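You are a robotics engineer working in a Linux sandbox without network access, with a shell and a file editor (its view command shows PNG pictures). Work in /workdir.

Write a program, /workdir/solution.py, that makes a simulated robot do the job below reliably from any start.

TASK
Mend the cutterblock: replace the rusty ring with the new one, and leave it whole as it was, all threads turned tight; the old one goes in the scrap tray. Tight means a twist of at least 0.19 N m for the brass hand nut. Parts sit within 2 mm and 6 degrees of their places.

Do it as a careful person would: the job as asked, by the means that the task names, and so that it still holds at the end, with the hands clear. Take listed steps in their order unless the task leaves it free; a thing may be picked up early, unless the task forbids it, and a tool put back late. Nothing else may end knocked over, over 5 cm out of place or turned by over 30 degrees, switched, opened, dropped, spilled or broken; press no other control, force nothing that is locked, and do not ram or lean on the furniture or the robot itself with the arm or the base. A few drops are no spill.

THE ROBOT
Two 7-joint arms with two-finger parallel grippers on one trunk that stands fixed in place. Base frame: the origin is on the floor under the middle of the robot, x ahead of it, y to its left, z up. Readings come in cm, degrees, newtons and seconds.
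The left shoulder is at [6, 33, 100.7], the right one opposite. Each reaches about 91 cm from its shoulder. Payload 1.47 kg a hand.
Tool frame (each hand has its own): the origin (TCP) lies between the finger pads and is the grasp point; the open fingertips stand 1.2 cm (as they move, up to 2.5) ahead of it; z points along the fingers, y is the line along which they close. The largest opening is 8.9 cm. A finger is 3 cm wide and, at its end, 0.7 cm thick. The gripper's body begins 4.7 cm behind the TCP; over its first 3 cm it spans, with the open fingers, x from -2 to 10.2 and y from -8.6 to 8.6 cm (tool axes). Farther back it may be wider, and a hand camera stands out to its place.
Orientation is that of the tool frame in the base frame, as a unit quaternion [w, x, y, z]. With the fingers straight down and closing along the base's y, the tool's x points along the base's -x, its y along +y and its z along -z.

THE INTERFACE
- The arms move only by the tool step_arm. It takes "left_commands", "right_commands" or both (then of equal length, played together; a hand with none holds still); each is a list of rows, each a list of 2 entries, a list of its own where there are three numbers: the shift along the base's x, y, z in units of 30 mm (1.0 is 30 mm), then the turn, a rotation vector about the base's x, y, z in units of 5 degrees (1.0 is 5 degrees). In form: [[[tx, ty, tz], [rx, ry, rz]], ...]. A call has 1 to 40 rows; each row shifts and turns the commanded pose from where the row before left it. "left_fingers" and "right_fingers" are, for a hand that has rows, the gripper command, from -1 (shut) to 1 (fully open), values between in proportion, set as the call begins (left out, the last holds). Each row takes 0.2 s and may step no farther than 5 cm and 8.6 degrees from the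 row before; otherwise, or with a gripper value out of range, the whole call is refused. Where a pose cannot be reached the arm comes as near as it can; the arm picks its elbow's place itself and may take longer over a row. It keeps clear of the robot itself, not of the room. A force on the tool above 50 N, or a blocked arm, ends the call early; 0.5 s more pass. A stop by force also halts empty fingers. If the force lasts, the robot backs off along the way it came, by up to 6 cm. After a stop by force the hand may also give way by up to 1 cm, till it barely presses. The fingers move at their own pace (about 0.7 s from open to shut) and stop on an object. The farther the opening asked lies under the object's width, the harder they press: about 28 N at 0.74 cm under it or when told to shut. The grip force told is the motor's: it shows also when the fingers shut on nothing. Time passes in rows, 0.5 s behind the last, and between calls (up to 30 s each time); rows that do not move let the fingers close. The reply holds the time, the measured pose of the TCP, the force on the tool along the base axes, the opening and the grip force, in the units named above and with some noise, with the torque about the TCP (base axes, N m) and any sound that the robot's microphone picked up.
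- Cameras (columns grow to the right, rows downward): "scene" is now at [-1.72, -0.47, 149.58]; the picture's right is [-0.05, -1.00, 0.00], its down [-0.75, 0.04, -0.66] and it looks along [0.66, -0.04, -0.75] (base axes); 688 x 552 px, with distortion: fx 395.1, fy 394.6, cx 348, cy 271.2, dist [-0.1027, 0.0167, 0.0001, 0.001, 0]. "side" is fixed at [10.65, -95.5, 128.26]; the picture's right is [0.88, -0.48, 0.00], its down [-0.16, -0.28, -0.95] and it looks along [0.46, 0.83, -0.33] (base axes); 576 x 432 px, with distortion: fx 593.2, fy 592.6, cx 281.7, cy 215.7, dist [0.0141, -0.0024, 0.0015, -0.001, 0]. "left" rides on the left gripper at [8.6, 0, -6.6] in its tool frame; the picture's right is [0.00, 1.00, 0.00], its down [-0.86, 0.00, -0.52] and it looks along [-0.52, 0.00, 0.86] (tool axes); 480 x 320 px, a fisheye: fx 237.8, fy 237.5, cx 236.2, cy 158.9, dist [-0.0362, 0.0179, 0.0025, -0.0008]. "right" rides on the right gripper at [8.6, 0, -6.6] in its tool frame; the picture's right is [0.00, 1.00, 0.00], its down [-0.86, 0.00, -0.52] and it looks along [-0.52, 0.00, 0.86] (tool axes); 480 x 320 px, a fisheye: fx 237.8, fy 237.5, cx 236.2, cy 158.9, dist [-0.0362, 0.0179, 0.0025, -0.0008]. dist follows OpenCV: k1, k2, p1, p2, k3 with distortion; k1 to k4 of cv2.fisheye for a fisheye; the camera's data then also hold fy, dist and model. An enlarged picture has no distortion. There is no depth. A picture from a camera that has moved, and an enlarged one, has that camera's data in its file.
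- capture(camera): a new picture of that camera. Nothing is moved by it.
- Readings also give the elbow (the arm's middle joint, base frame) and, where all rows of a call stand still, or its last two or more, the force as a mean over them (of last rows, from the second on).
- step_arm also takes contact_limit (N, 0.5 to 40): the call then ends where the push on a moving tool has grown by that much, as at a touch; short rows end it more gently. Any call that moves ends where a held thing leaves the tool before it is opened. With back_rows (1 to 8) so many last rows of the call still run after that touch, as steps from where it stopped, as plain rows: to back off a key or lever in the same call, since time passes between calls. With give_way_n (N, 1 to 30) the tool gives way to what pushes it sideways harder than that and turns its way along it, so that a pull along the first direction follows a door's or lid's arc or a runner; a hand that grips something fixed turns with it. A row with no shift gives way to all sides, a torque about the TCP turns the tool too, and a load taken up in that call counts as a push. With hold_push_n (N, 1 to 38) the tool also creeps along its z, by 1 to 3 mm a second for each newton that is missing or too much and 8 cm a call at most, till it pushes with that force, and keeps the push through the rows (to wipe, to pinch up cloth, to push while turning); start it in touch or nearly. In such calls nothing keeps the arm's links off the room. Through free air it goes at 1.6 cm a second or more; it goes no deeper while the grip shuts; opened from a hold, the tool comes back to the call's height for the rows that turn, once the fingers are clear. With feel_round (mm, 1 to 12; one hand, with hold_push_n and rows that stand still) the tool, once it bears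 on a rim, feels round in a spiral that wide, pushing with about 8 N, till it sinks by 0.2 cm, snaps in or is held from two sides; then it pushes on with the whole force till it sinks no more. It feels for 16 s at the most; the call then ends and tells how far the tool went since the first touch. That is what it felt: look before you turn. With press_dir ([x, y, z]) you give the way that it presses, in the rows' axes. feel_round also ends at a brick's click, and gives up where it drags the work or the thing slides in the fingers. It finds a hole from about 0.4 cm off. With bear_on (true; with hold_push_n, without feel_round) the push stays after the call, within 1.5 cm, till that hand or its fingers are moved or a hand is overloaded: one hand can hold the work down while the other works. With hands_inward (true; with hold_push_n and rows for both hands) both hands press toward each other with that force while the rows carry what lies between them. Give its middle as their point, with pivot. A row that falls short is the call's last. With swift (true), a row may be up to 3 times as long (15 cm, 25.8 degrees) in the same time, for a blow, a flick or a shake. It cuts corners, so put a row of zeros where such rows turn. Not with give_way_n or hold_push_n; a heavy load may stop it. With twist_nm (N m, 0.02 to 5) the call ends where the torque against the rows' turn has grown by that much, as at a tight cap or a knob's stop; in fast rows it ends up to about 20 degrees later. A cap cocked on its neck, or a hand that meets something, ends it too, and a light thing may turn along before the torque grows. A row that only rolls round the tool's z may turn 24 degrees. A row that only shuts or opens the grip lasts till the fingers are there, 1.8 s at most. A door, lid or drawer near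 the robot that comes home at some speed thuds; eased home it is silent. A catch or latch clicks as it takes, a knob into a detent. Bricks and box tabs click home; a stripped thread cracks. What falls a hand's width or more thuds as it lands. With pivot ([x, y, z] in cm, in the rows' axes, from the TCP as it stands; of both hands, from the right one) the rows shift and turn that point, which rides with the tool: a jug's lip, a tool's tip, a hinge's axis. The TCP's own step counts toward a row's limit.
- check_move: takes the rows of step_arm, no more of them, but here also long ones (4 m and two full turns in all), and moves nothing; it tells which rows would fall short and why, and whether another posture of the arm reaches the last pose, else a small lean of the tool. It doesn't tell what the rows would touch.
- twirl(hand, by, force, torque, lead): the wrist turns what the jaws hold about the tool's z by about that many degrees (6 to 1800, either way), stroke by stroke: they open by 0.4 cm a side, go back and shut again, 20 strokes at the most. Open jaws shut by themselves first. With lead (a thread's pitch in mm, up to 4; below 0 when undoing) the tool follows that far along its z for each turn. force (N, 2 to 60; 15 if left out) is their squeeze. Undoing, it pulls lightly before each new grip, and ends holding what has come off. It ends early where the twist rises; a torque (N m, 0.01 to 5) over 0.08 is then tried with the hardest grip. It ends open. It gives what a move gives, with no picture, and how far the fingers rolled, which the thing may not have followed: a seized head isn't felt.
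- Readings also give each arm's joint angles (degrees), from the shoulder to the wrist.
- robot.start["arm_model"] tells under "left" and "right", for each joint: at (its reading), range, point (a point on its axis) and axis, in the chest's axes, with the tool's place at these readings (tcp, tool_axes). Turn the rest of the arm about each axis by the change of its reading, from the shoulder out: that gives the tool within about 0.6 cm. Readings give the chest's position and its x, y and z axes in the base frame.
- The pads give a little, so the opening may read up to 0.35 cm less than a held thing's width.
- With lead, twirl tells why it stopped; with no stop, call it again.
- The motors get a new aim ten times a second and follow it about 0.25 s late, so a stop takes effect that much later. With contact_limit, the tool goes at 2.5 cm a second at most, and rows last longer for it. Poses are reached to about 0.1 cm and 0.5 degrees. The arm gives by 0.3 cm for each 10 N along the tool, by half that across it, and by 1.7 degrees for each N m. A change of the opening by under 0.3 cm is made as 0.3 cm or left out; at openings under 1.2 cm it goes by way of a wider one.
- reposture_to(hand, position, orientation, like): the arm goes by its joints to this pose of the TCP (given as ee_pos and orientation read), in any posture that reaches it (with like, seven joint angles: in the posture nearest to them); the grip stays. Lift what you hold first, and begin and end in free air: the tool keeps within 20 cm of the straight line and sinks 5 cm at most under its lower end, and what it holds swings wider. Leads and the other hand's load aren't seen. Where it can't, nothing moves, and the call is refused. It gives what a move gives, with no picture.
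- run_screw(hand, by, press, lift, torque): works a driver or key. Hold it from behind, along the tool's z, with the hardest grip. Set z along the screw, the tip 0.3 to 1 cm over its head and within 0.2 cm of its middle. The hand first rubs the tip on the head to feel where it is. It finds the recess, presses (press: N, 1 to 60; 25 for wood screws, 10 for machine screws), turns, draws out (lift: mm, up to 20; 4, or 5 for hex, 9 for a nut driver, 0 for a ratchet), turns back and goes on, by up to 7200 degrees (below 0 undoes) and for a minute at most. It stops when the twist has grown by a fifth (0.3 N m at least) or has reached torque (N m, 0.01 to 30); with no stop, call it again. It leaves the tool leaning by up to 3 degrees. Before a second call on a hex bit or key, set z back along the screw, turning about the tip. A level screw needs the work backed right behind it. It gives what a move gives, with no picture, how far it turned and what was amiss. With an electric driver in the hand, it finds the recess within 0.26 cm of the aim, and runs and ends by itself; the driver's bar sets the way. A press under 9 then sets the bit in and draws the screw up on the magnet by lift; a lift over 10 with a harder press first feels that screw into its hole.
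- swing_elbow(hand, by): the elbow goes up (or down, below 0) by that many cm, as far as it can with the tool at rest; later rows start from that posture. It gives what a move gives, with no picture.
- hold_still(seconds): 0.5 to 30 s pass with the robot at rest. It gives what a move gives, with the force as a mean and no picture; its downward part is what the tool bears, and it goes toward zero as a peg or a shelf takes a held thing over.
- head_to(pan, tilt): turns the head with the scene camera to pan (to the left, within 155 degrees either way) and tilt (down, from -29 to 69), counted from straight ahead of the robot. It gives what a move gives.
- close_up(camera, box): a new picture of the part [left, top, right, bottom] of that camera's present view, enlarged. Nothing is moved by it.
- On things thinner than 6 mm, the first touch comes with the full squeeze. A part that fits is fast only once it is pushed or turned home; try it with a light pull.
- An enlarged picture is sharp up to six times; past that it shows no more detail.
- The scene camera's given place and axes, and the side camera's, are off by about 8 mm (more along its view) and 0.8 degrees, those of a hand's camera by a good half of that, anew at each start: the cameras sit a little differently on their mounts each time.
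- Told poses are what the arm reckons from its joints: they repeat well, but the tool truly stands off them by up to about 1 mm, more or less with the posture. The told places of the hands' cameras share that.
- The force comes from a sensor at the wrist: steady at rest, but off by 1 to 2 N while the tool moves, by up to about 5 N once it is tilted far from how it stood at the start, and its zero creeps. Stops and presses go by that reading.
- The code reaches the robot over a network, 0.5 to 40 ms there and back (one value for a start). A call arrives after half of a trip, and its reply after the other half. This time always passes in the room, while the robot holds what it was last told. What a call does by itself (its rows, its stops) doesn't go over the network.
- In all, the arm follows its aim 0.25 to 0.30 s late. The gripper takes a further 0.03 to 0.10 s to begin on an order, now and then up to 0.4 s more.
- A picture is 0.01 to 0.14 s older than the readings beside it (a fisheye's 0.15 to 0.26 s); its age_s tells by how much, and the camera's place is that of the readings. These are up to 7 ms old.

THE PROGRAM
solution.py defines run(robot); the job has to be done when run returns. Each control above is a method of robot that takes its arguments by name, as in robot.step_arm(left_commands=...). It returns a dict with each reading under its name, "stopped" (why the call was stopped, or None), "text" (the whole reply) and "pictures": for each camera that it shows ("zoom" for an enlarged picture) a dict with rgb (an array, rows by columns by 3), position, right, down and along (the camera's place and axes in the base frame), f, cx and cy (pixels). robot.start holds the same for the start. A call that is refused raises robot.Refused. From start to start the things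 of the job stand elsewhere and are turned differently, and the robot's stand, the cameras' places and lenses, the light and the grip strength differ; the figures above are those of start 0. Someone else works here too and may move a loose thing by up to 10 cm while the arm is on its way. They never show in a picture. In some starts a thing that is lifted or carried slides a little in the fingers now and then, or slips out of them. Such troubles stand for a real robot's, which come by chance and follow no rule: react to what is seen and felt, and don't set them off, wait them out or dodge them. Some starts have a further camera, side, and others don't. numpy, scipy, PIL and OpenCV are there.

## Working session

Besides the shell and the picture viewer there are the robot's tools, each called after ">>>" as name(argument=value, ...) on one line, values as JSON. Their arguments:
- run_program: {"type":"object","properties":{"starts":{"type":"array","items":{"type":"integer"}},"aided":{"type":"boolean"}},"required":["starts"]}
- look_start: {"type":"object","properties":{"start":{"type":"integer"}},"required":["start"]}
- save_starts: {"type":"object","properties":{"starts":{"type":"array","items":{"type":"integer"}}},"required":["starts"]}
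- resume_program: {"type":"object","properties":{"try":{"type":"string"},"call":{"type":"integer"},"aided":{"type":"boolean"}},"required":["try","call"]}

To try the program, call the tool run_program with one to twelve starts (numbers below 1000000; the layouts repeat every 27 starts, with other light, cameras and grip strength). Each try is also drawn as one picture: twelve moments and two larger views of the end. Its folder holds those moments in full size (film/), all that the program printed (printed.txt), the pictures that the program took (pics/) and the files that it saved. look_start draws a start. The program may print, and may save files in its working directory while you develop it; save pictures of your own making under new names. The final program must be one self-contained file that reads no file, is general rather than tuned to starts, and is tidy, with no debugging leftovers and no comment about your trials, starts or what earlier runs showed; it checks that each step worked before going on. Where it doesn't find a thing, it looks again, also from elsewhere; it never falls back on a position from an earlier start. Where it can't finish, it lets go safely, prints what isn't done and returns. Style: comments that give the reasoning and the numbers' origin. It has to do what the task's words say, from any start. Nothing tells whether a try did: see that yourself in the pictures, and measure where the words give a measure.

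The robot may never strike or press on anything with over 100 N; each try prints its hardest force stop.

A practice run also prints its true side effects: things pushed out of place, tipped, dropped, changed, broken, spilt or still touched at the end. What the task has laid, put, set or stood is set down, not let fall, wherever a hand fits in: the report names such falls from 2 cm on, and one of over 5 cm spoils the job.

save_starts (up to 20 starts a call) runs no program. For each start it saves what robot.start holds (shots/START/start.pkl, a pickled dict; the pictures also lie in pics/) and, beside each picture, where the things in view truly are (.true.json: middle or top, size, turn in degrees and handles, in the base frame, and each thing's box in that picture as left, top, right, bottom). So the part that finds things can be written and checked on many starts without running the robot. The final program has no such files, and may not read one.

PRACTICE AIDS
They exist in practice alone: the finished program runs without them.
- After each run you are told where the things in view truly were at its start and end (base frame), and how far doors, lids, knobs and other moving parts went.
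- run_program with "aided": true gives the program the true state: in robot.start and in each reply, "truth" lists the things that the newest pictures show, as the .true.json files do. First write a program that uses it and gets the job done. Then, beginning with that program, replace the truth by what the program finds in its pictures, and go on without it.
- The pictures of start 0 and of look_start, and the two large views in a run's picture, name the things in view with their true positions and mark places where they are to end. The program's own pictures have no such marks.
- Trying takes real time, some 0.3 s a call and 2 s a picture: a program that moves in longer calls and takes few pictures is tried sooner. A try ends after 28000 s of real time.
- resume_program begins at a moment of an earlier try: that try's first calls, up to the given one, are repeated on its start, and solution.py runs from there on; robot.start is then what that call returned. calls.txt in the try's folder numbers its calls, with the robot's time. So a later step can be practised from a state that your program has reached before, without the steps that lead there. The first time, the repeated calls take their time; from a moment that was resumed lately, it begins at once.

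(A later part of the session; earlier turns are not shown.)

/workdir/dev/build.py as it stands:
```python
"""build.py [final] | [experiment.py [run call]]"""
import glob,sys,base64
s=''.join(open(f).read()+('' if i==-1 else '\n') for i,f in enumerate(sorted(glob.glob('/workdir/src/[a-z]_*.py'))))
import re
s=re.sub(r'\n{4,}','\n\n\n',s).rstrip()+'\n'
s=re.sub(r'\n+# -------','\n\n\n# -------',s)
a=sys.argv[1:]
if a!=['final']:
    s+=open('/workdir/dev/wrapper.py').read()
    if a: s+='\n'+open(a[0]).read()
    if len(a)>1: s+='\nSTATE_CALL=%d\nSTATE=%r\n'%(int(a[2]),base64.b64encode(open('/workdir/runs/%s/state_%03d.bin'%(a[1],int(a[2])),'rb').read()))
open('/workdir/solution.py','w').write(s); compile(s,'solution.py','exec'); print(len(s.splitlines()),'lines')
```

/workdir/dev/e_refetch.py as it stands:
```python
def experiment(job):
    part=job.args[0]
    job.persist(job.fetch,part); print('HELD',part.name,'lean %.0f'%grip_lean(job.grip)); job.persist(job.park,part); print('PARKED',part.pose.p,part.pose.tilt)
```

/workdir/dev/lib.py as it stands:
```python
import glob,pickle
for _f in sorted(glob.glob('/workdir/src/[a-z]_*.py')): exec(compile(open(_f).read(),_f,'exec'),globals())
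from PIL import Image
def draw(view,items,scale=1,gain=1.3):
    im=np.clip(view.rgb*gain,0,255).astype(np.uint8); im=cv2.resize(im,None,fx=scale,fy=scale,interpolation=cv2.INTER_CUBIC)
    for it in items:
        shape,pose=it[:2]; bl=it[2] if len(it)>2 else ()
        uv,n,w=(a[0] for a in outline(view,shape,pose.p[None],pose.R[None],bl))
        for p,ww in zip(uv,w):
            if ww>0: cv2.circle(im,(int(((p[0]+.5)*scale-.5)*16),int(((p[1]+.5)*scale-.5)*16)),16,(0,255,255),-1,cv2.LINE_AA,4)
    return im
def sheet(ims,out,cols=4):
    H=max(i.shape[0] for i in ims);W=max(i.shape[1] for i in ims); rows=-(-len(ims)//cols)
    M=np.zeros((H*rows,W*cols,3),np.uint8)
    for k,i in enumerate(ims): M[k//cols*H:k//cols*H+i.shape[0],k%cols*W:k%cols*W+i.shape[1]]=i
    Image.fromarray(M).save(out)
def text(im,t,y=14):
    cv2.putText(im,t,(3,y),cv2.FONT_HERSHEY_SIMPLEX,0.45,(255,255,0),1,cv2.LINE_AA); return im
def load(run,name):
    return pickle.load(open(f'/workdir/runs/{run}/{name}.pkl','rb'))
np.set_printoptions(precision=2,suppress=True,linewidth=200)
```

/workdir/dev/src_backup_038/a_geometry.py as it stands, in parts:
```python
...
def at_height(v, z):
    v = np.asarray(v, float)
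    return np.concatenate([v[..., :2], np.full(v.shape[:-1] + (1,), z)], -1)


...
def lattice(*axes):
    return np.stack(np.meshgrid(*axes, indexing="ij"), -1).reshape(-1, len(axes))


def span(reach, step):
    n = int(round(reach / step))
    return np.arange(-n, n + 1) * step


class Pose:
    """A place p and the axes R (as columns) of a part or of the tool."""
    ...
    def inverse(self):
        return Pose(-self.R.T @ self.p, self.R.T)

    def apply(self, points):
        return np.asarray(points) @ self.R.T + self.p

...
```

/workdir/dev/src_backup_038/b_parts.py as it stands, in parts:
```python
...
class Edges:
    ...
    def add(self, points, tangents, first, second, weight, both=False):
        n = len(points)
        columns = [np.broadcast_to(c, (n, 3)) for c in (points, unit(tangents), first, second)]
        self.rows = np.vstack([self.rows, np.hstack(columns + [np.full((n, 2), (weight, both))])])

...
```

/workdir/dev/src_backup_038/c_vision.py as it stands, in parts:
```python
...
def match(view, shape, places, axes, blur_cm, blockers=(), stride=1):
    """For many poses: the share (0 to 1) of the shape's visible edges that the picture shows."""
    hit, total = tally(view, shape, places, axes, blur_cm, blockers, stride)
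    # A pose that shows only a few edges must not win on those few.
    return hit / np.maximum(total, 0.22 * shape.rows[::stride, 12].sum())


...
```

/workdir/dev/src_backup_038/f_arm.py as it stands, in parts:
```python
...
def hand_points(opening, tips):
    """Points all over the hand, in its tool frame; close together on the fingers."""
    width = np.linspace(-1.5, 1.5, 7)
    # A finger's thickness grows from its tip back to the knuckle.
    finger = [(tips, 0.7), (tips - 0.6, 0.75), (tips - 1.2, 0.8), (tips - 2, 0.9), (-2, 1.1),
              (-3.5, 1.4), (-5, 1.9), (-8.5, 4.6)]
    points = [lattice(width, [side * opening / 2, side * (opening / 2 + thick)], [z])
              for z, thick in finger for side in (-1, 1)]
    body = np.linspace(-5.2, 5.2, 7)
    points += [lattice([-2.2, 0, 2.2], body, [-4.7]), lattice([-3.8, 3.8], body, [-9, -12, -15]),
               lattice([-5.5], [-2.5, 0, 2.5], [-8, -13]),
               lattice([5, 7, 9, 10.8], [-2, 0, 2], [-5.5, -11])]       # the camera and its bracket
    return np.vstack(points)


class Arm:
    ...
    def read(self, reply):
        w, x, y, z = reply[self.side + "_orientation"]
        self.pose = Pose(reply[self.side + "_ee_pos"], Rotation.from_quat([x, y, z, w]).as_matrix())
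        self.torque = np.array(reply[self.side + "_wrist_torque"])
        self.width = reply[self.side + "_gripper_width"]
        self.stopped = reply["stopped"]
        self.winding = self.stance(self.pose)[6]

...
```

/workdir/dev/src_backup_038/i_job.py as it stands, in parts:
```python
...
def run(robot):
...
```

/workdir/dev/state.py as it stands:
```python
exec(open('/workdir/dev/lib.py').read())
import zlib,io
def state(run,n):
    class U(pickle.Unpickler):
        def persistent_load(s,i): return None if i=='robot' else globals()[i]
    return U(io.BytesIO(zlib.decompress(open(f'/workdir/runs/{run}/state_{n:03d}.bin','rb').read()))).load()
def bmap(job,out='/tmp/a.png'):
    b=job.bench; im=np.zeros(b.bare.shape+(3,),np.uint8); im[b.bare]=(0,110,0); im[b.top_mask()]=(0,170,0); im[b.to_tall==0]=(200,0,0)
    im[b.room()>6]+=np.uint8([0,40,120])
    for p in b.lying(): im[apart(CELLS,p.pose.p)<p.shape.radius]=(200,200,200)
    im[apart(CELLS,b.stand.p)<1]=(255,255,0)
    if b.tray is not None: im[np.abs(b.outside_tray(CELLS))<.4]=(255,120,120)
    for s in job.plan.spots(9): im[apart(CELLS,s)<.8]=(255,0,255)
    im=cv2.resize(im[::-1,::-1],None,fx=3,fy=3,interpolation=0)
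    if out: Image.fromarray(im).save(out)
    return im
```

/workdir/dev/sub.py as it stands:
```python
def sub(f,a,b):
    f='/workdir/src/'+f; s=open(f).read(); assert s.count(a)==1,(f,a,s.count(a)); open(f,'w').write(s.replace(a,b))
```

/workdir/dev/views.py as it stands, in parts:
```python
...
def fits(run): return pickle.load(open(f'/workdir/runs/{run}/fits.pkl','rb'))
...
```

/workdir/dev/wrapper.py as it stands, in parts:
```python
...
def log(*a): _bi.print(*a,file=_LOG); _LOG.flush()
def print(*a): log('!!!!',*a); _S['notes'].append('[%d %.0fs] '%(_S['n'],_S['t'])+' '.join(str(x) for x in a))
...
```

```bash
cd /workdir && cat > dev/slips.py <<'E'
import glob,re,numpy as np
tot=0; runs=0; seen=set()
for f in sorted(glob.glob('/workdir/runs/*/log.txt')):
    L=open(f).read().splitlines(); run=f.split('/')[-2]
    stand=None
    if any(l.startswith('SURVEY') for l in L[:12]): runs+=1
    for i,l in enumerate(L):
        m=re.search(r'fit measure_stand nut q \S+ \[([^\]]*)\]',l)
        if m: stand=np.array(m.group(1).split(),float)
        if 'slipped out of the fingers' in l and l.startswith('!!!!') and stand is not None:
            if any('DROP' in x for x in L[max(0,i-3):i]): continue
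            mv=[x for x in L[max(0,i-8):i] if re.search(r'^   #\d+ \d+s',x)]
            if not mv: continue
            pos=np.array(re.search(r'\[([-\d., ]+)\] F',mv[-1]).group(1).split(','),float)
            stage=[x for x in L[:i] if re.match(r'[A-Z_]+ ',x)][-1]
            out=None
            for x in L[i:i+150]:
                m=re.search(r'fit (examine|find_on_spindle) \w+ q (\S+) \[([^\]]*)\] yaw \S+ tilt (\S+)',x)
                if m and float(m.group(2))>0.7: out=(np.array(m.group(3).split(),float),m.group(4)); 
                if out and ' fit inspect' in x: break
            key=(run.split('start')[1],l)
            if key in seen: continue
            seen.add(key)
            print(run,l[19:].replace('slipped out of the fingers','').strip(),'|',stage.split('(')[0],'| hand',np.round(pos-[*stand[:2],74],1),'-> ',None if out is None else (np.round(out[0]-[*stand[:2],74],1),out[1]))
print(runs)
E
python3 dev/slips.py
```

```text
016_start0 the ring | SET_DOWN  | hand [-0.3  1.  22.7] ->  (array([-0.2,  1. , 10.5]), '0.2')
016_start0 the rusty ring | PICK rusty ring 5 True  | hand [-0.   0.9 12.5] ->  (array([-0.1,  1. ,  8.8]), '1.0')
018_start20 the nut | SET_DOWN  | hand [-8.6 16.3  6.7] ->  (array([-9.2, 15.9,  1. ]), '0.0')
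018_start20 the collar | PICK collar  | hand [ 0.4  0.4 16.3] ->  (array([ 0.4,  0.5, 11.2]), '0.1')
018_start20 the new ring | SET_DOWN  | hand [-14.1   7.8   8.8] ->  (array([-14.2,   7. ,   0.7]), '0.9')
019_start4 the bearing | SET_DOWN  | hand [-2.1 17.7 12.7] ->  (array([-1.7, 12.4,  0.4]), '0.3')
019_start9 the nut | SET_DOWN  | hand [-2.8  3.7 18.2] ->  (array([-0.1, -0.1, 15.5]), '0.3')
019_start9 the collar | PICK collar 0 False  | hand [-11.9  25.7   4.6] ->  (array([-12. ,  25.9,   0.6]), '0.5')
027_start23 the ring | SET_DOWN  | hand [-15.    6.9   6.5] ->  (array([-15. ,   7. ,   0.9]), '1.4')
028_start41 off, the nut | BACK_OFF  | hand [ 0.2 -0.8 23.4] ->  (array([-0.3, -0.2, 15.5]), '0.1')
028_start54 the nut | SET_DOWN  | hand [-1.2  9.5 14.6] ->  (array([ 5. , 12.1,  0.7]), '179.6')
031_start101 the new ring | SET_DOWN  | hand [-14.2   6.    5.2] ->  (array([-15. ,   6.2,   0.7]), '0.5')
031_start103 the ring | LINE_UP ring  | hand [-8.9  2.8 13. ] ->  (array([-12.5,   4.2,   0.6]), '0.6')
031_start47 the ring | PICK ring 0 False  | hand [-11.2  24.3   4.1] ->  (array([-11.3,  24.4,   0.8]), '0.7')
031_start47 the collar | LINE_UP collar  | hand [-8.8 -8.9 10.7] ->  (array([-10.3, -11. ,   0.5]), '0.4')
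031_start71 the collar | LINE_UP collar  | hand [-7.2  2.9 14.4] ->  (array([-10.8,   4.2,   0.5]), '0.2')
036_start116 the new ring | PICK new ring 0 False  | hand [-0.2 -0.2 14.6] ->  (array([-0.2, -0.1,  8.5]), '0.2')
036_start116 the collar | LINE_UP collar  | hand [-7.7 15.4 10.2] ->  (array([-10.1,  20.2,   0.6]), '0.2')
036_start118 the nut | UNSCREW nut  | hand [ 0.3  0.3 19.8] ->  None
036_start119 the nut | SET_DOWN  | hand [ 0.1  0.7 19.8] ->  (array([ 0. ,  0.6, 15.5]), '0.2')
036_start119 the bearing | LINE_UP bearing  | hand [-1.2 12.1 11.2] ->  (array([-2. , 18.5,  0.8]), '179.9')
038_start126 the nut | UNSCREW nut  | hand [ 0.1 -0.3 19.8] ->  (array([-0. , -0.4, 15.5]), '0.3')
038_start126 t | PICK nut 0 False  | hand [-5.5  7.6 13.5] ->  (array([-11.5,   7.4,   0.6]), '179.5')
038_start126 aring | PICK bearing 0 False  | hand [-4.3  9.5 13.2] ->  (array([-5.4, 15.1,  0.7]), '1.6')
038_start126 ng | PICK ring 0 False  | hand [-7.1  1.1 15.9] ->  (array([-11.3,   0.9,   0.8]), '0.4')
038_start130 the nut | SET_DOWN  | hand [-10.6  15.4   8.9] ->  (array([-4.2, 16.4,  1.1]), '0.4')
038_start130 the bearing | PICK bearing 0 False  | hand [-7.5 12.8  5.3] ->  (array([-7.3, 12.9,  0.7]), '179.6')
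038_start133 the collar | SET_DOWN  | hand [-15.4  -2.    6.2] ->  (array([-14.8,   4. ,   0.5]), '0.2')
043_start134 the nut | PICK nut 0 False  | hand [-11.5  14.    4.3] ->  (array([-11.4,  14.1,   1. ]), '0.2')
043_start140 aring | PICK bearing 0 False  | hand [-12.9  13.6   4. ] ->  (array([-12.9,  13.5,   0.5]), '0.2')
91
```

```bash
cd /workdir && grep -n "FOUND bearing \[-4.32" runs/043_start140/log.txt; awk '/FOUND bearing \[-4.32/{f=1} f{print; n++} n>22{exit}' runs/043_start140/log.txt | cut -c1-330; echo; awk '/FOUND bearing \[-1.4 /{f=1} f{print; n++} n>48{exit}' runs/043_start138/log.txt | grep "STOP\|inspect\|close_up\|contact" | cut -c1-330
```

```text
554:!!!! FOUND bearing [-4.32 -3.8   2.17] tilt 1 calls 10
!!!! FOUND bearing [-4.32 -3.8   2.17] tilt 1 calls 10
== state 529
PICK bearing 0 False (cpu 255)
   #531 895s 13 {'left_fingers': 0.34} [65.17, 13.04, 82.04] F [0.1, -0.9, -0.1] T [0.14, 0.02, 0.0] w 6.0 J [25, 39, -8, 86, 6, 54, -134] 
   #533 close_up left [186. 122. 288. 224.]
      fit inspect bearing q 0.96 [65.14 13.03 76.26] yaw 0.1 tilt 179.8 | err [-0.06 -0.07 -0.04] yaw -0.0 true tilt 180 guide bearing (1.2s)
   #535 898s 2  [65.17, 13.05, 82.06] F [0.1, -1.0, -0.3] T [0.14, 0.0, 0.01] w 6.0 J [25, 39, -8, 86, 6, 54, -134] 
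   #536 900s 10 {'contact_limit': 6} [65.15, 13.05, 80.22] F [-0.5, -0.7, 0.7] T [0.15, -0.08, 0.03] w 6.0 J [24, 40, -8, 86, 6, 53, -134] STOP stopped in row 7 (left hand): the force on the tool changed by as much as was asked; the commanded pose now lies on the row's line, as far along as the tool got
!!!! Trying again: the fingers met something at the bearing
BACK_OFF (cpu 257)
   #537 901s 1 {'left_fingers': 0.64} [65.14, 13.05, 80.22] F [0.1, -0.9, -0.2] T [0.13, 0.0, 0.01] w 7.28 J [24, 40, -8, 86, 6, 53, -134] 
   #538 903s 4 {'contact_limit': 12} [65.12, 13.06, 82.03] F [0.2, -0.8, -0.2] T [0.11, 0.01, 0.01] w 7.28 J [24, 39, -8, 86, 6, 55, -134] 
PICK bearing 0 False (cpu 257)
   #540 905s 6 {'left_fingers': 0.34} [65.14, 13.0, 82.16] F [0.1, -0.7, -0.4] T [0.1, 0.01, 0.01] w 6.0 J [24, 39, -7, 86, 5, 55, -134] 
   #542 close_up left [185. 123. 287. 225.]
      fit inspect bearing q 0.96 [65.15 13.02 76.25] yaw 0.1 tilt 179.9 | err [-0.05 -0.08 -0.05] yaw 0.0 true tilt 180 guide bearing (1.3s)
   #544 908s 2  [65.14, 12.97, 82.06] F [0.2, -0.7, -0.3] T [0.1, 0.03, 0.01] w 6.0 J [24, 39, -7, 86, 6, 54, -135] 
   #545 910s 10 {'contact_limit': 6} [65.2, 13.05, 80.2] F [-0.3, -0.8, 0.3] T [0.14, -0.04, 0.03] w 6.0 J [24, 40, -7, 87, 6, 52, -134] STOP stopped in row 8 (left hand): the force on the tool changed by as much as was asked; the commanded pose now lies on the row's line, as far along as the tool got
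!!!! Trying again: the fingers met something at the bearing
BACK_OFF (cpu 258)
   #546 911s 1 {'left_fingers': 0.64} [65.22, 13.03, 80.23] F [-0.2, -1.1, 0.3] T [0.18, -0.05, 0.02] w 7.28 J [24, 40, -7, 86, 6, 52, -134] 
   #547 912s 4 {'contact_limit': 12} [65.11, 13.05, 82.03] F [-0.2, -0.5, -0.4] T [0.07, -0.02, 0.01] w 7.28 J [24, 39, -7, 86, 5, 55, -134] 
PICK bearing 0 False (cpu 258)

   #188 close_up left [189. 111. 302. 224.]
      fit inspect bearing q 0.98 [73.1  21.16 76.25] yaw 0.4 tilt 179.8 | err [-0.   -0.14 -0.05] yaw -0.0 true tilt 0 guide bearing (1.4s)
   #191 299s 10 {'contact_limit': 6} [73.08, 19.87, 79.1] F [-1.1, -3.1, -0.4] T [0.23, -0.1, 0.03] w 6.0 J [0, 54, 15, 65, -9, 59, -75] STOP stopped in row 10 (left hand): the force on the tool changed by as much as was asked; the commanded pose now lies on the row's line, as far along as the tool got
   #193 301s 6 {'contact_limit': 12} [73.17, 20.12, 82.0] F [0.3, 0.1, -0.5] T [-0.01, 0.03, -0.01] w 7.28 J [0, 52, 16, 65, -8, 62, -76] 
   #197 close_up left [193. 138. 297. 243.]
      fit inspect bearing q 0.98 [73.11 21.17 76.25] yaw 0.4 tilt 179.7 | err [ 0.01 -0.13 -0.05] yaw -0.0 true tilt 0 guide bearing (1.4s)
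   #200 309s 10 {'contact_limit': 6} [73.09, 19.97, 79.45] F [0.2, -2.5, -1.8] T [0.12, 0.04, -0.04] w 6.0 J [0, 55, 15, 64, -9, 61, -75] STOP stopped in row 9 (left hand): the force on the tool changed by as much as was asked; the commanded pose now lies on the row's line, as far along as the tool got
   #202 312s 6 {'contact_limit': 12} [73.24, 20.15, 82.38] F [0.1, 0.0, -0.5] T [0.0, 0.01, 0.0] w 7.28 J [0, 53, 15, 63, -9, 64, -76] 
   #206 close_up left [192. 138. 297. 242.]
      fit inspect bearing q 0.98 [73.12 21.15 76.28] yaw 0.5 tilt 179.8 | err [ 0.02 -0.15 -0.02] yaw -0.0 true tilt 0 guide bearing (1.3s)
   #209 320s 10 {'contact_limit': 6} [73.06, 19.97, 79.78] F [0.1, -1.5, -1.2] T [0.07, 0.02, -0.01] w 6.0 J [0, 54, 15, 65, -9, 60, -75] STOP stopped in row 8 (left hand): the force on the tool changed by as much as was asked; the commanded pose now lies on the row's line, as far along as the tool got
   #211 322s 5 {'contact_limit': 12} [73.1, 20.07, 82.33] F [0.4, 0.3, -0.4] T [-0.05, 0.04, -0.01] w 7.28 J [0, 52, 16, 64, -9, 63, -75] 
   #215 close_up left [193. 137. 298. 242.]
      fit inspect bearing q 0.98 [73.1  21.17 76.25] yaw 0.5 tilt 0.3 | err [ 0.   -0.13 -0.05] yaw -0.0 true tilt 0 guide bearing (1.4s)
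   #218 331s 10 {'contact_limit': 6} [73.15, 20.93, 78.06] F [0.3, 0.0, -0.4] T [0.0, 0.02, -0.01] w 6.0 J [5, 57, 10, 61, -15, 63, -70] 
   #220 338s 23 {'contact_limit': 12} [73.13, 20.91, 89.41] F [0.6, -0.3, -1.7] T [0.04, 0.08, -0.01] w 4.67 J [6, 51, 11, 53, -14, 77, -72] 
   #226 345s 1 {'contact_limit': 12} [71.94, 25.49, 92.63] F [0.5, 0.1, -0.4] T [-0.03, 0.04, 0.0] w 5.53 J [-5, 35, 15, 77, -6, 60, -76] 
```

```bash
cd /workdir && cat > /tmp/why4.py <<'E'
exec(open('/workdir/dev/state.py').read())
for run,pics in (('043_start140',(533,542)),('043_start138',(188,197,206,215))):
    F=pickle.load(open(f'/workdir/runs/{run}/fits.pkl','rb'))
    stand={'043_start140':(69.5,17),'043_start138':(74.5,27)}[run]
    for f in F:
        if f['pic'] in pics:
            t=Pose(*f['tool']); 
            for z in (79.3,78.3):
                tt=Pose(at_height(t.p,z),t.R)
                print(run,f['pic'],'tilt %.0f'%(180-t.tilt),'tcp z',z,'tip',tt.inverse().apply([*stand,88.4]),'stack top',tt.inverse().apply([*stand,85.8]))
E
python3 /tmp/why4.py; ls runs/043_start140/film | head -20
```

```text
043_start140 533 tilt 1 tcp z 79.3 tip [-5.81  1.33 -9.04] stack top [-5.79  1.3  -6.44]
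043_start140 533 tilt 1 tcp z 78.3 tip [ -5.82   1.33 -10.04] stack top [-5.8   1.31 -7.44]
043_start140 542 tilt 0 tcp z 79.3 tip [-5.77  1.36 -9.09] stack top [-5.77  1.35 -6.49]
043_start140 542 tilt 0 tcp z 78.3 tip [ -5.77   1.37 -10.09] stack top [-5.77  1.35 -7.49]
043_start138 188 tilt 4 tcp z 79.3 tip [-6.84 -1.56 -8.59] stack top [-6.64 -1.55 -6.  ]
043_start138 188 tilt 4 tcp z 78.3 tip [-6.92 -1.57 -9.58] stack top [-6.71 -1.56 -6.99]
043_start138 197 tilt 5 tcp z 79.3 tip [-6.21 -1.41 -9.67] stack top [-6.43 -1.42 -7.07]
043_start138 197 tilt 5 tcp z 78.3 tip [ -6.12  -1.41 -10.66] stack top [-6.34 -1.42 -8.07]
043_start138 206 tilt 5 tcp z 79.3 tip [-6.09 -1.48 -9.68] stack top [-6.32 -1.49 -7.09]
043_start138 206 tilt 5 tcp z 78.3 tip [ -6.    -1.47 -10.67] stack top [-6.23 -1.48 -8.08]
043_start138 215 tilt 5 tcp z 79.3 tip [-6.15 -1.49 -9.64] stack top [-6.36 -1.48 -7.05]
043_start138 215 tilt 5 tcp z 78.3 tip [ -6.06  -1.49 -10.64] stack top [-6.28 -1.48 -8.05]
00_0s.png
01_32s.png
02_69s.png
03_101s.png
04_144s.png
05_214s.png
06_335s.png
07_470s.png
08_613s.png
09_720s.png
10_842s.png
11_980s.png
```

View /workdir/runs/043_start140/film.png

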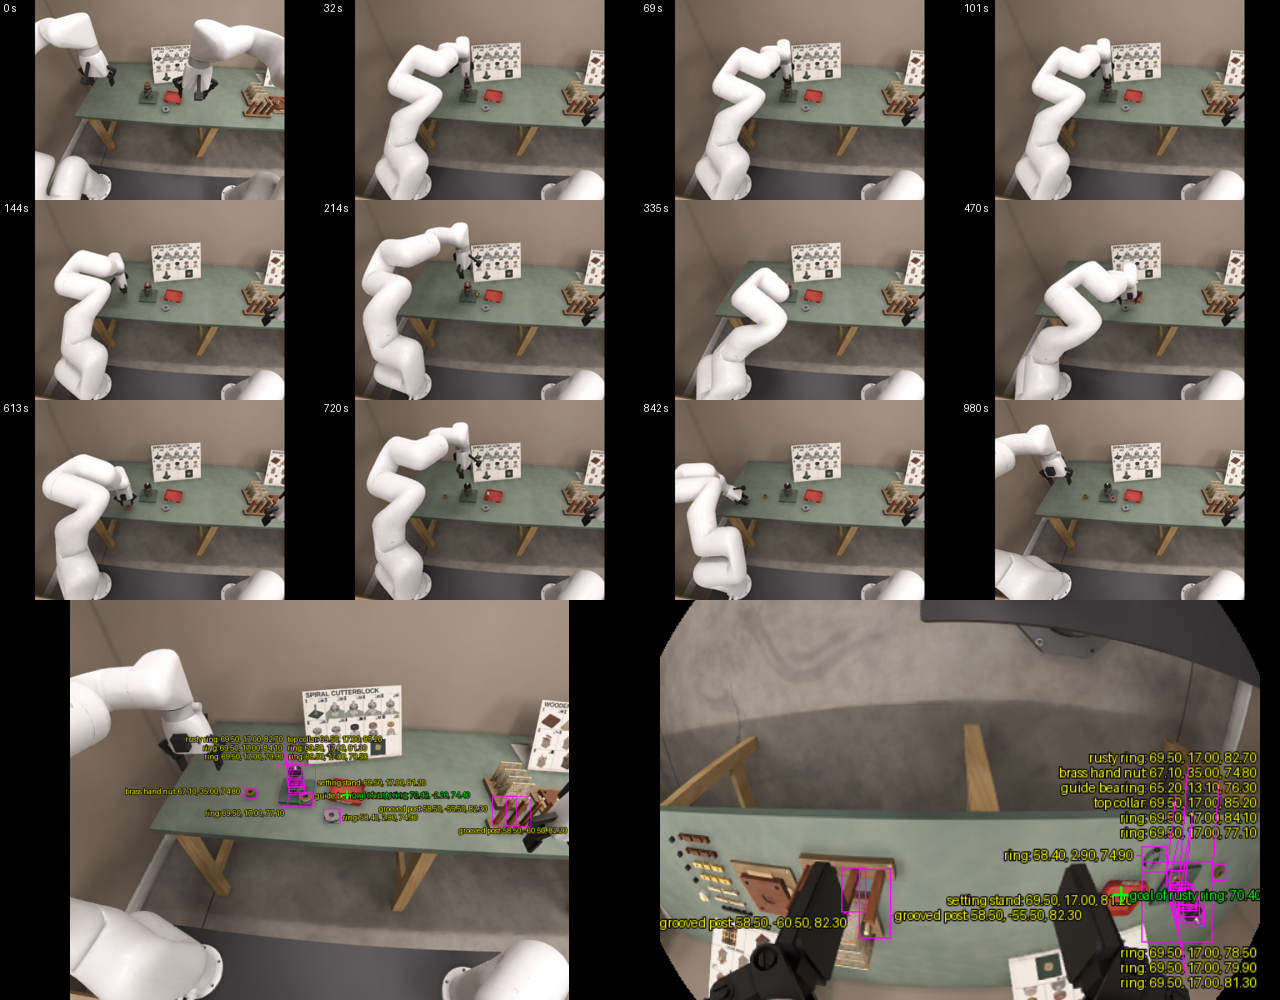

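```bash
cd /workdir && python3 - <<'E'
exec(open('/workdir/dev/sub.py').read())
sub('f_arm.py','''    """Points all over the hand, in its tool frame; close together on the fingers."""''','''    """Points all over the hand, in its tool frame, so close that the spindle can't pass between them."""''')
sub('f_arm.py','''               lattice([-5.5], [-2.5, 0, 2.5], [-8, -13]),
               lattice([5, 7, 9, 10.8], [-2, 0, 2], [-5.5, -11])]       # the camera and its bracket''','''               lattice([-5.5], span(2.5, 1.25), [-8, -13]),
               lattice(np.linspace(5, 10.8, 5), span(2, 1), [-5.5, -11])]       # the camera and its bracket''')
E
python3 dev/build.py dev/e_refetch.py 043_start140 529
```

```text
2043 lines
```

>>> resume_program(try="043_start140", call=529, aided=true)

```text
start 140: the program ran to its end; ended at 923 s after 20 calls; force stops 0; side effects: sh nut was dropped, not set down; sh bearing was dropped, not set down; picture: runs/044_start140/film.png
truly, at the start (base frame, cm): ring middle [69.5, 17.0, 77.1], turned -70.0 degrees; ring middle [69.5, 17.0, 78.5], turned -50.0 degrees; ring middle [69.5, 17.0, 79.9], turned -30.0 degrees; ring middle [69.5, 17.0, 81.3], turned -10.0 degrees; ring middle [58.4, 2.9, 74.9], turned -33.0 degrees; ring middle [69.5, 17.0, 84.1], turned 30.0 degrees; top collar middle [69.5, 17.0, 85.2], turned 50.0 degrees; guide bearing middle [69.5, 17.0, 86.5], turned -90.0 degrees; brass hand nut middle [69.5, 17.0, 88.1], turned -90.0 degrees; rusty ring middle [69.5, 17.0, 82.7], turned 10.0 degrees; scrap tray top [70.4, -2.2, 74.4], turned -100.0 degrees
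truly, at the end (base frame, cm): ring middle [69.5, 17.0, 77.1], turned -70.0 degrees; ring middle [69.5, 17.0, 78.5], turned -50.0 degrees; ring middle [69.5, 17.0, 79.9], turned -30.0 degrees; ring middle [69.5, 17.0, 81.3], turned -10.0 degrees; ring middle [58.4, 2.9, 74.9], turned -33.0 degrees; ring middle [69.5, 17.0, 84.1], turned 30.0 degrees; top collar middle [69.5, 17.0, 85.2], turned 50.0 degrees; guide bearing middle [56.6, 30.1, 74.7], turned -5.0 degrees; brass hand nut middle [67.1, 35.0, 74.8], turned -63.0 degrees; rusty ring middle [69.5, 17.0, 82.7], turned 10.0 degrees; scrap tray top [70.4, -2.2, 74.4], turned -100.0 degrees; setting stand middle [69.5, 17.0, 81.2], turned -90.0 degrees; scrap tray middle [70.4, -2.2, 75.2], turned -100.0 degrees; grooved post middle [58.5, -55.5, 82.3], turned -90.0 degrees; grooved post middle [58.5, -60.5, 82.3], turned 0.0 degrees
[539 908s] HELD bearing lean -5
[549 923s] PARKED [56.51 30.02 74.67] 0.13453909796190155
calls 549 robot 923 s real 26 s cpu 5 s
```

```bash
cd /workdir && python3 dev/build.py final && awk 'length>120{print FILENAME": "FNR": "length}' solution.py; python3 -m pyflakes solution.py 2>&1 | head; python3 -m pycodestyle --max-line-length=120 solution.py 2>&1 | head; grep -n -i "truth\|open(\|trial\|earlier\|start [0-9]\|debug\|\brun\b\|tries\|todo" solution.py; python3 - <<'E'
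import ast,re
s=open('/workdir/solution.py').read(); t=ast.parse(s)
names=[n.name for n in ast.walk(t) if isinstance(n,(ast.FunctionDef,ast.ClassDef))]+[x.id for n in t.body if isinstance(n,ast.Assign) for tt in n.targets for x in ast.walk(tt) if isinstance(x,ast.Name)]
print('unused:',[n for n in names if len(re.findall(r'\b'+n+r'\b',s))<2 and not n.startswith('__')])
E
md5sum solution.py; cp solution.py dev/final_a.py
```

```text
1943 lines
python3.13: No module named pyflakes
python3.13: No module named pycodestyle
553:    """Tries every turn about the part's own axis, in steps that move its rim by under 1.5 mm.
564:    """Tries the places close by with all edges: the round ones alone may settle on a neighbouring rim."""
1936:def run(robot):
unused: ['run']
fad6c49b8c4df9bf1699eb4999e01b1e  solution.py
```

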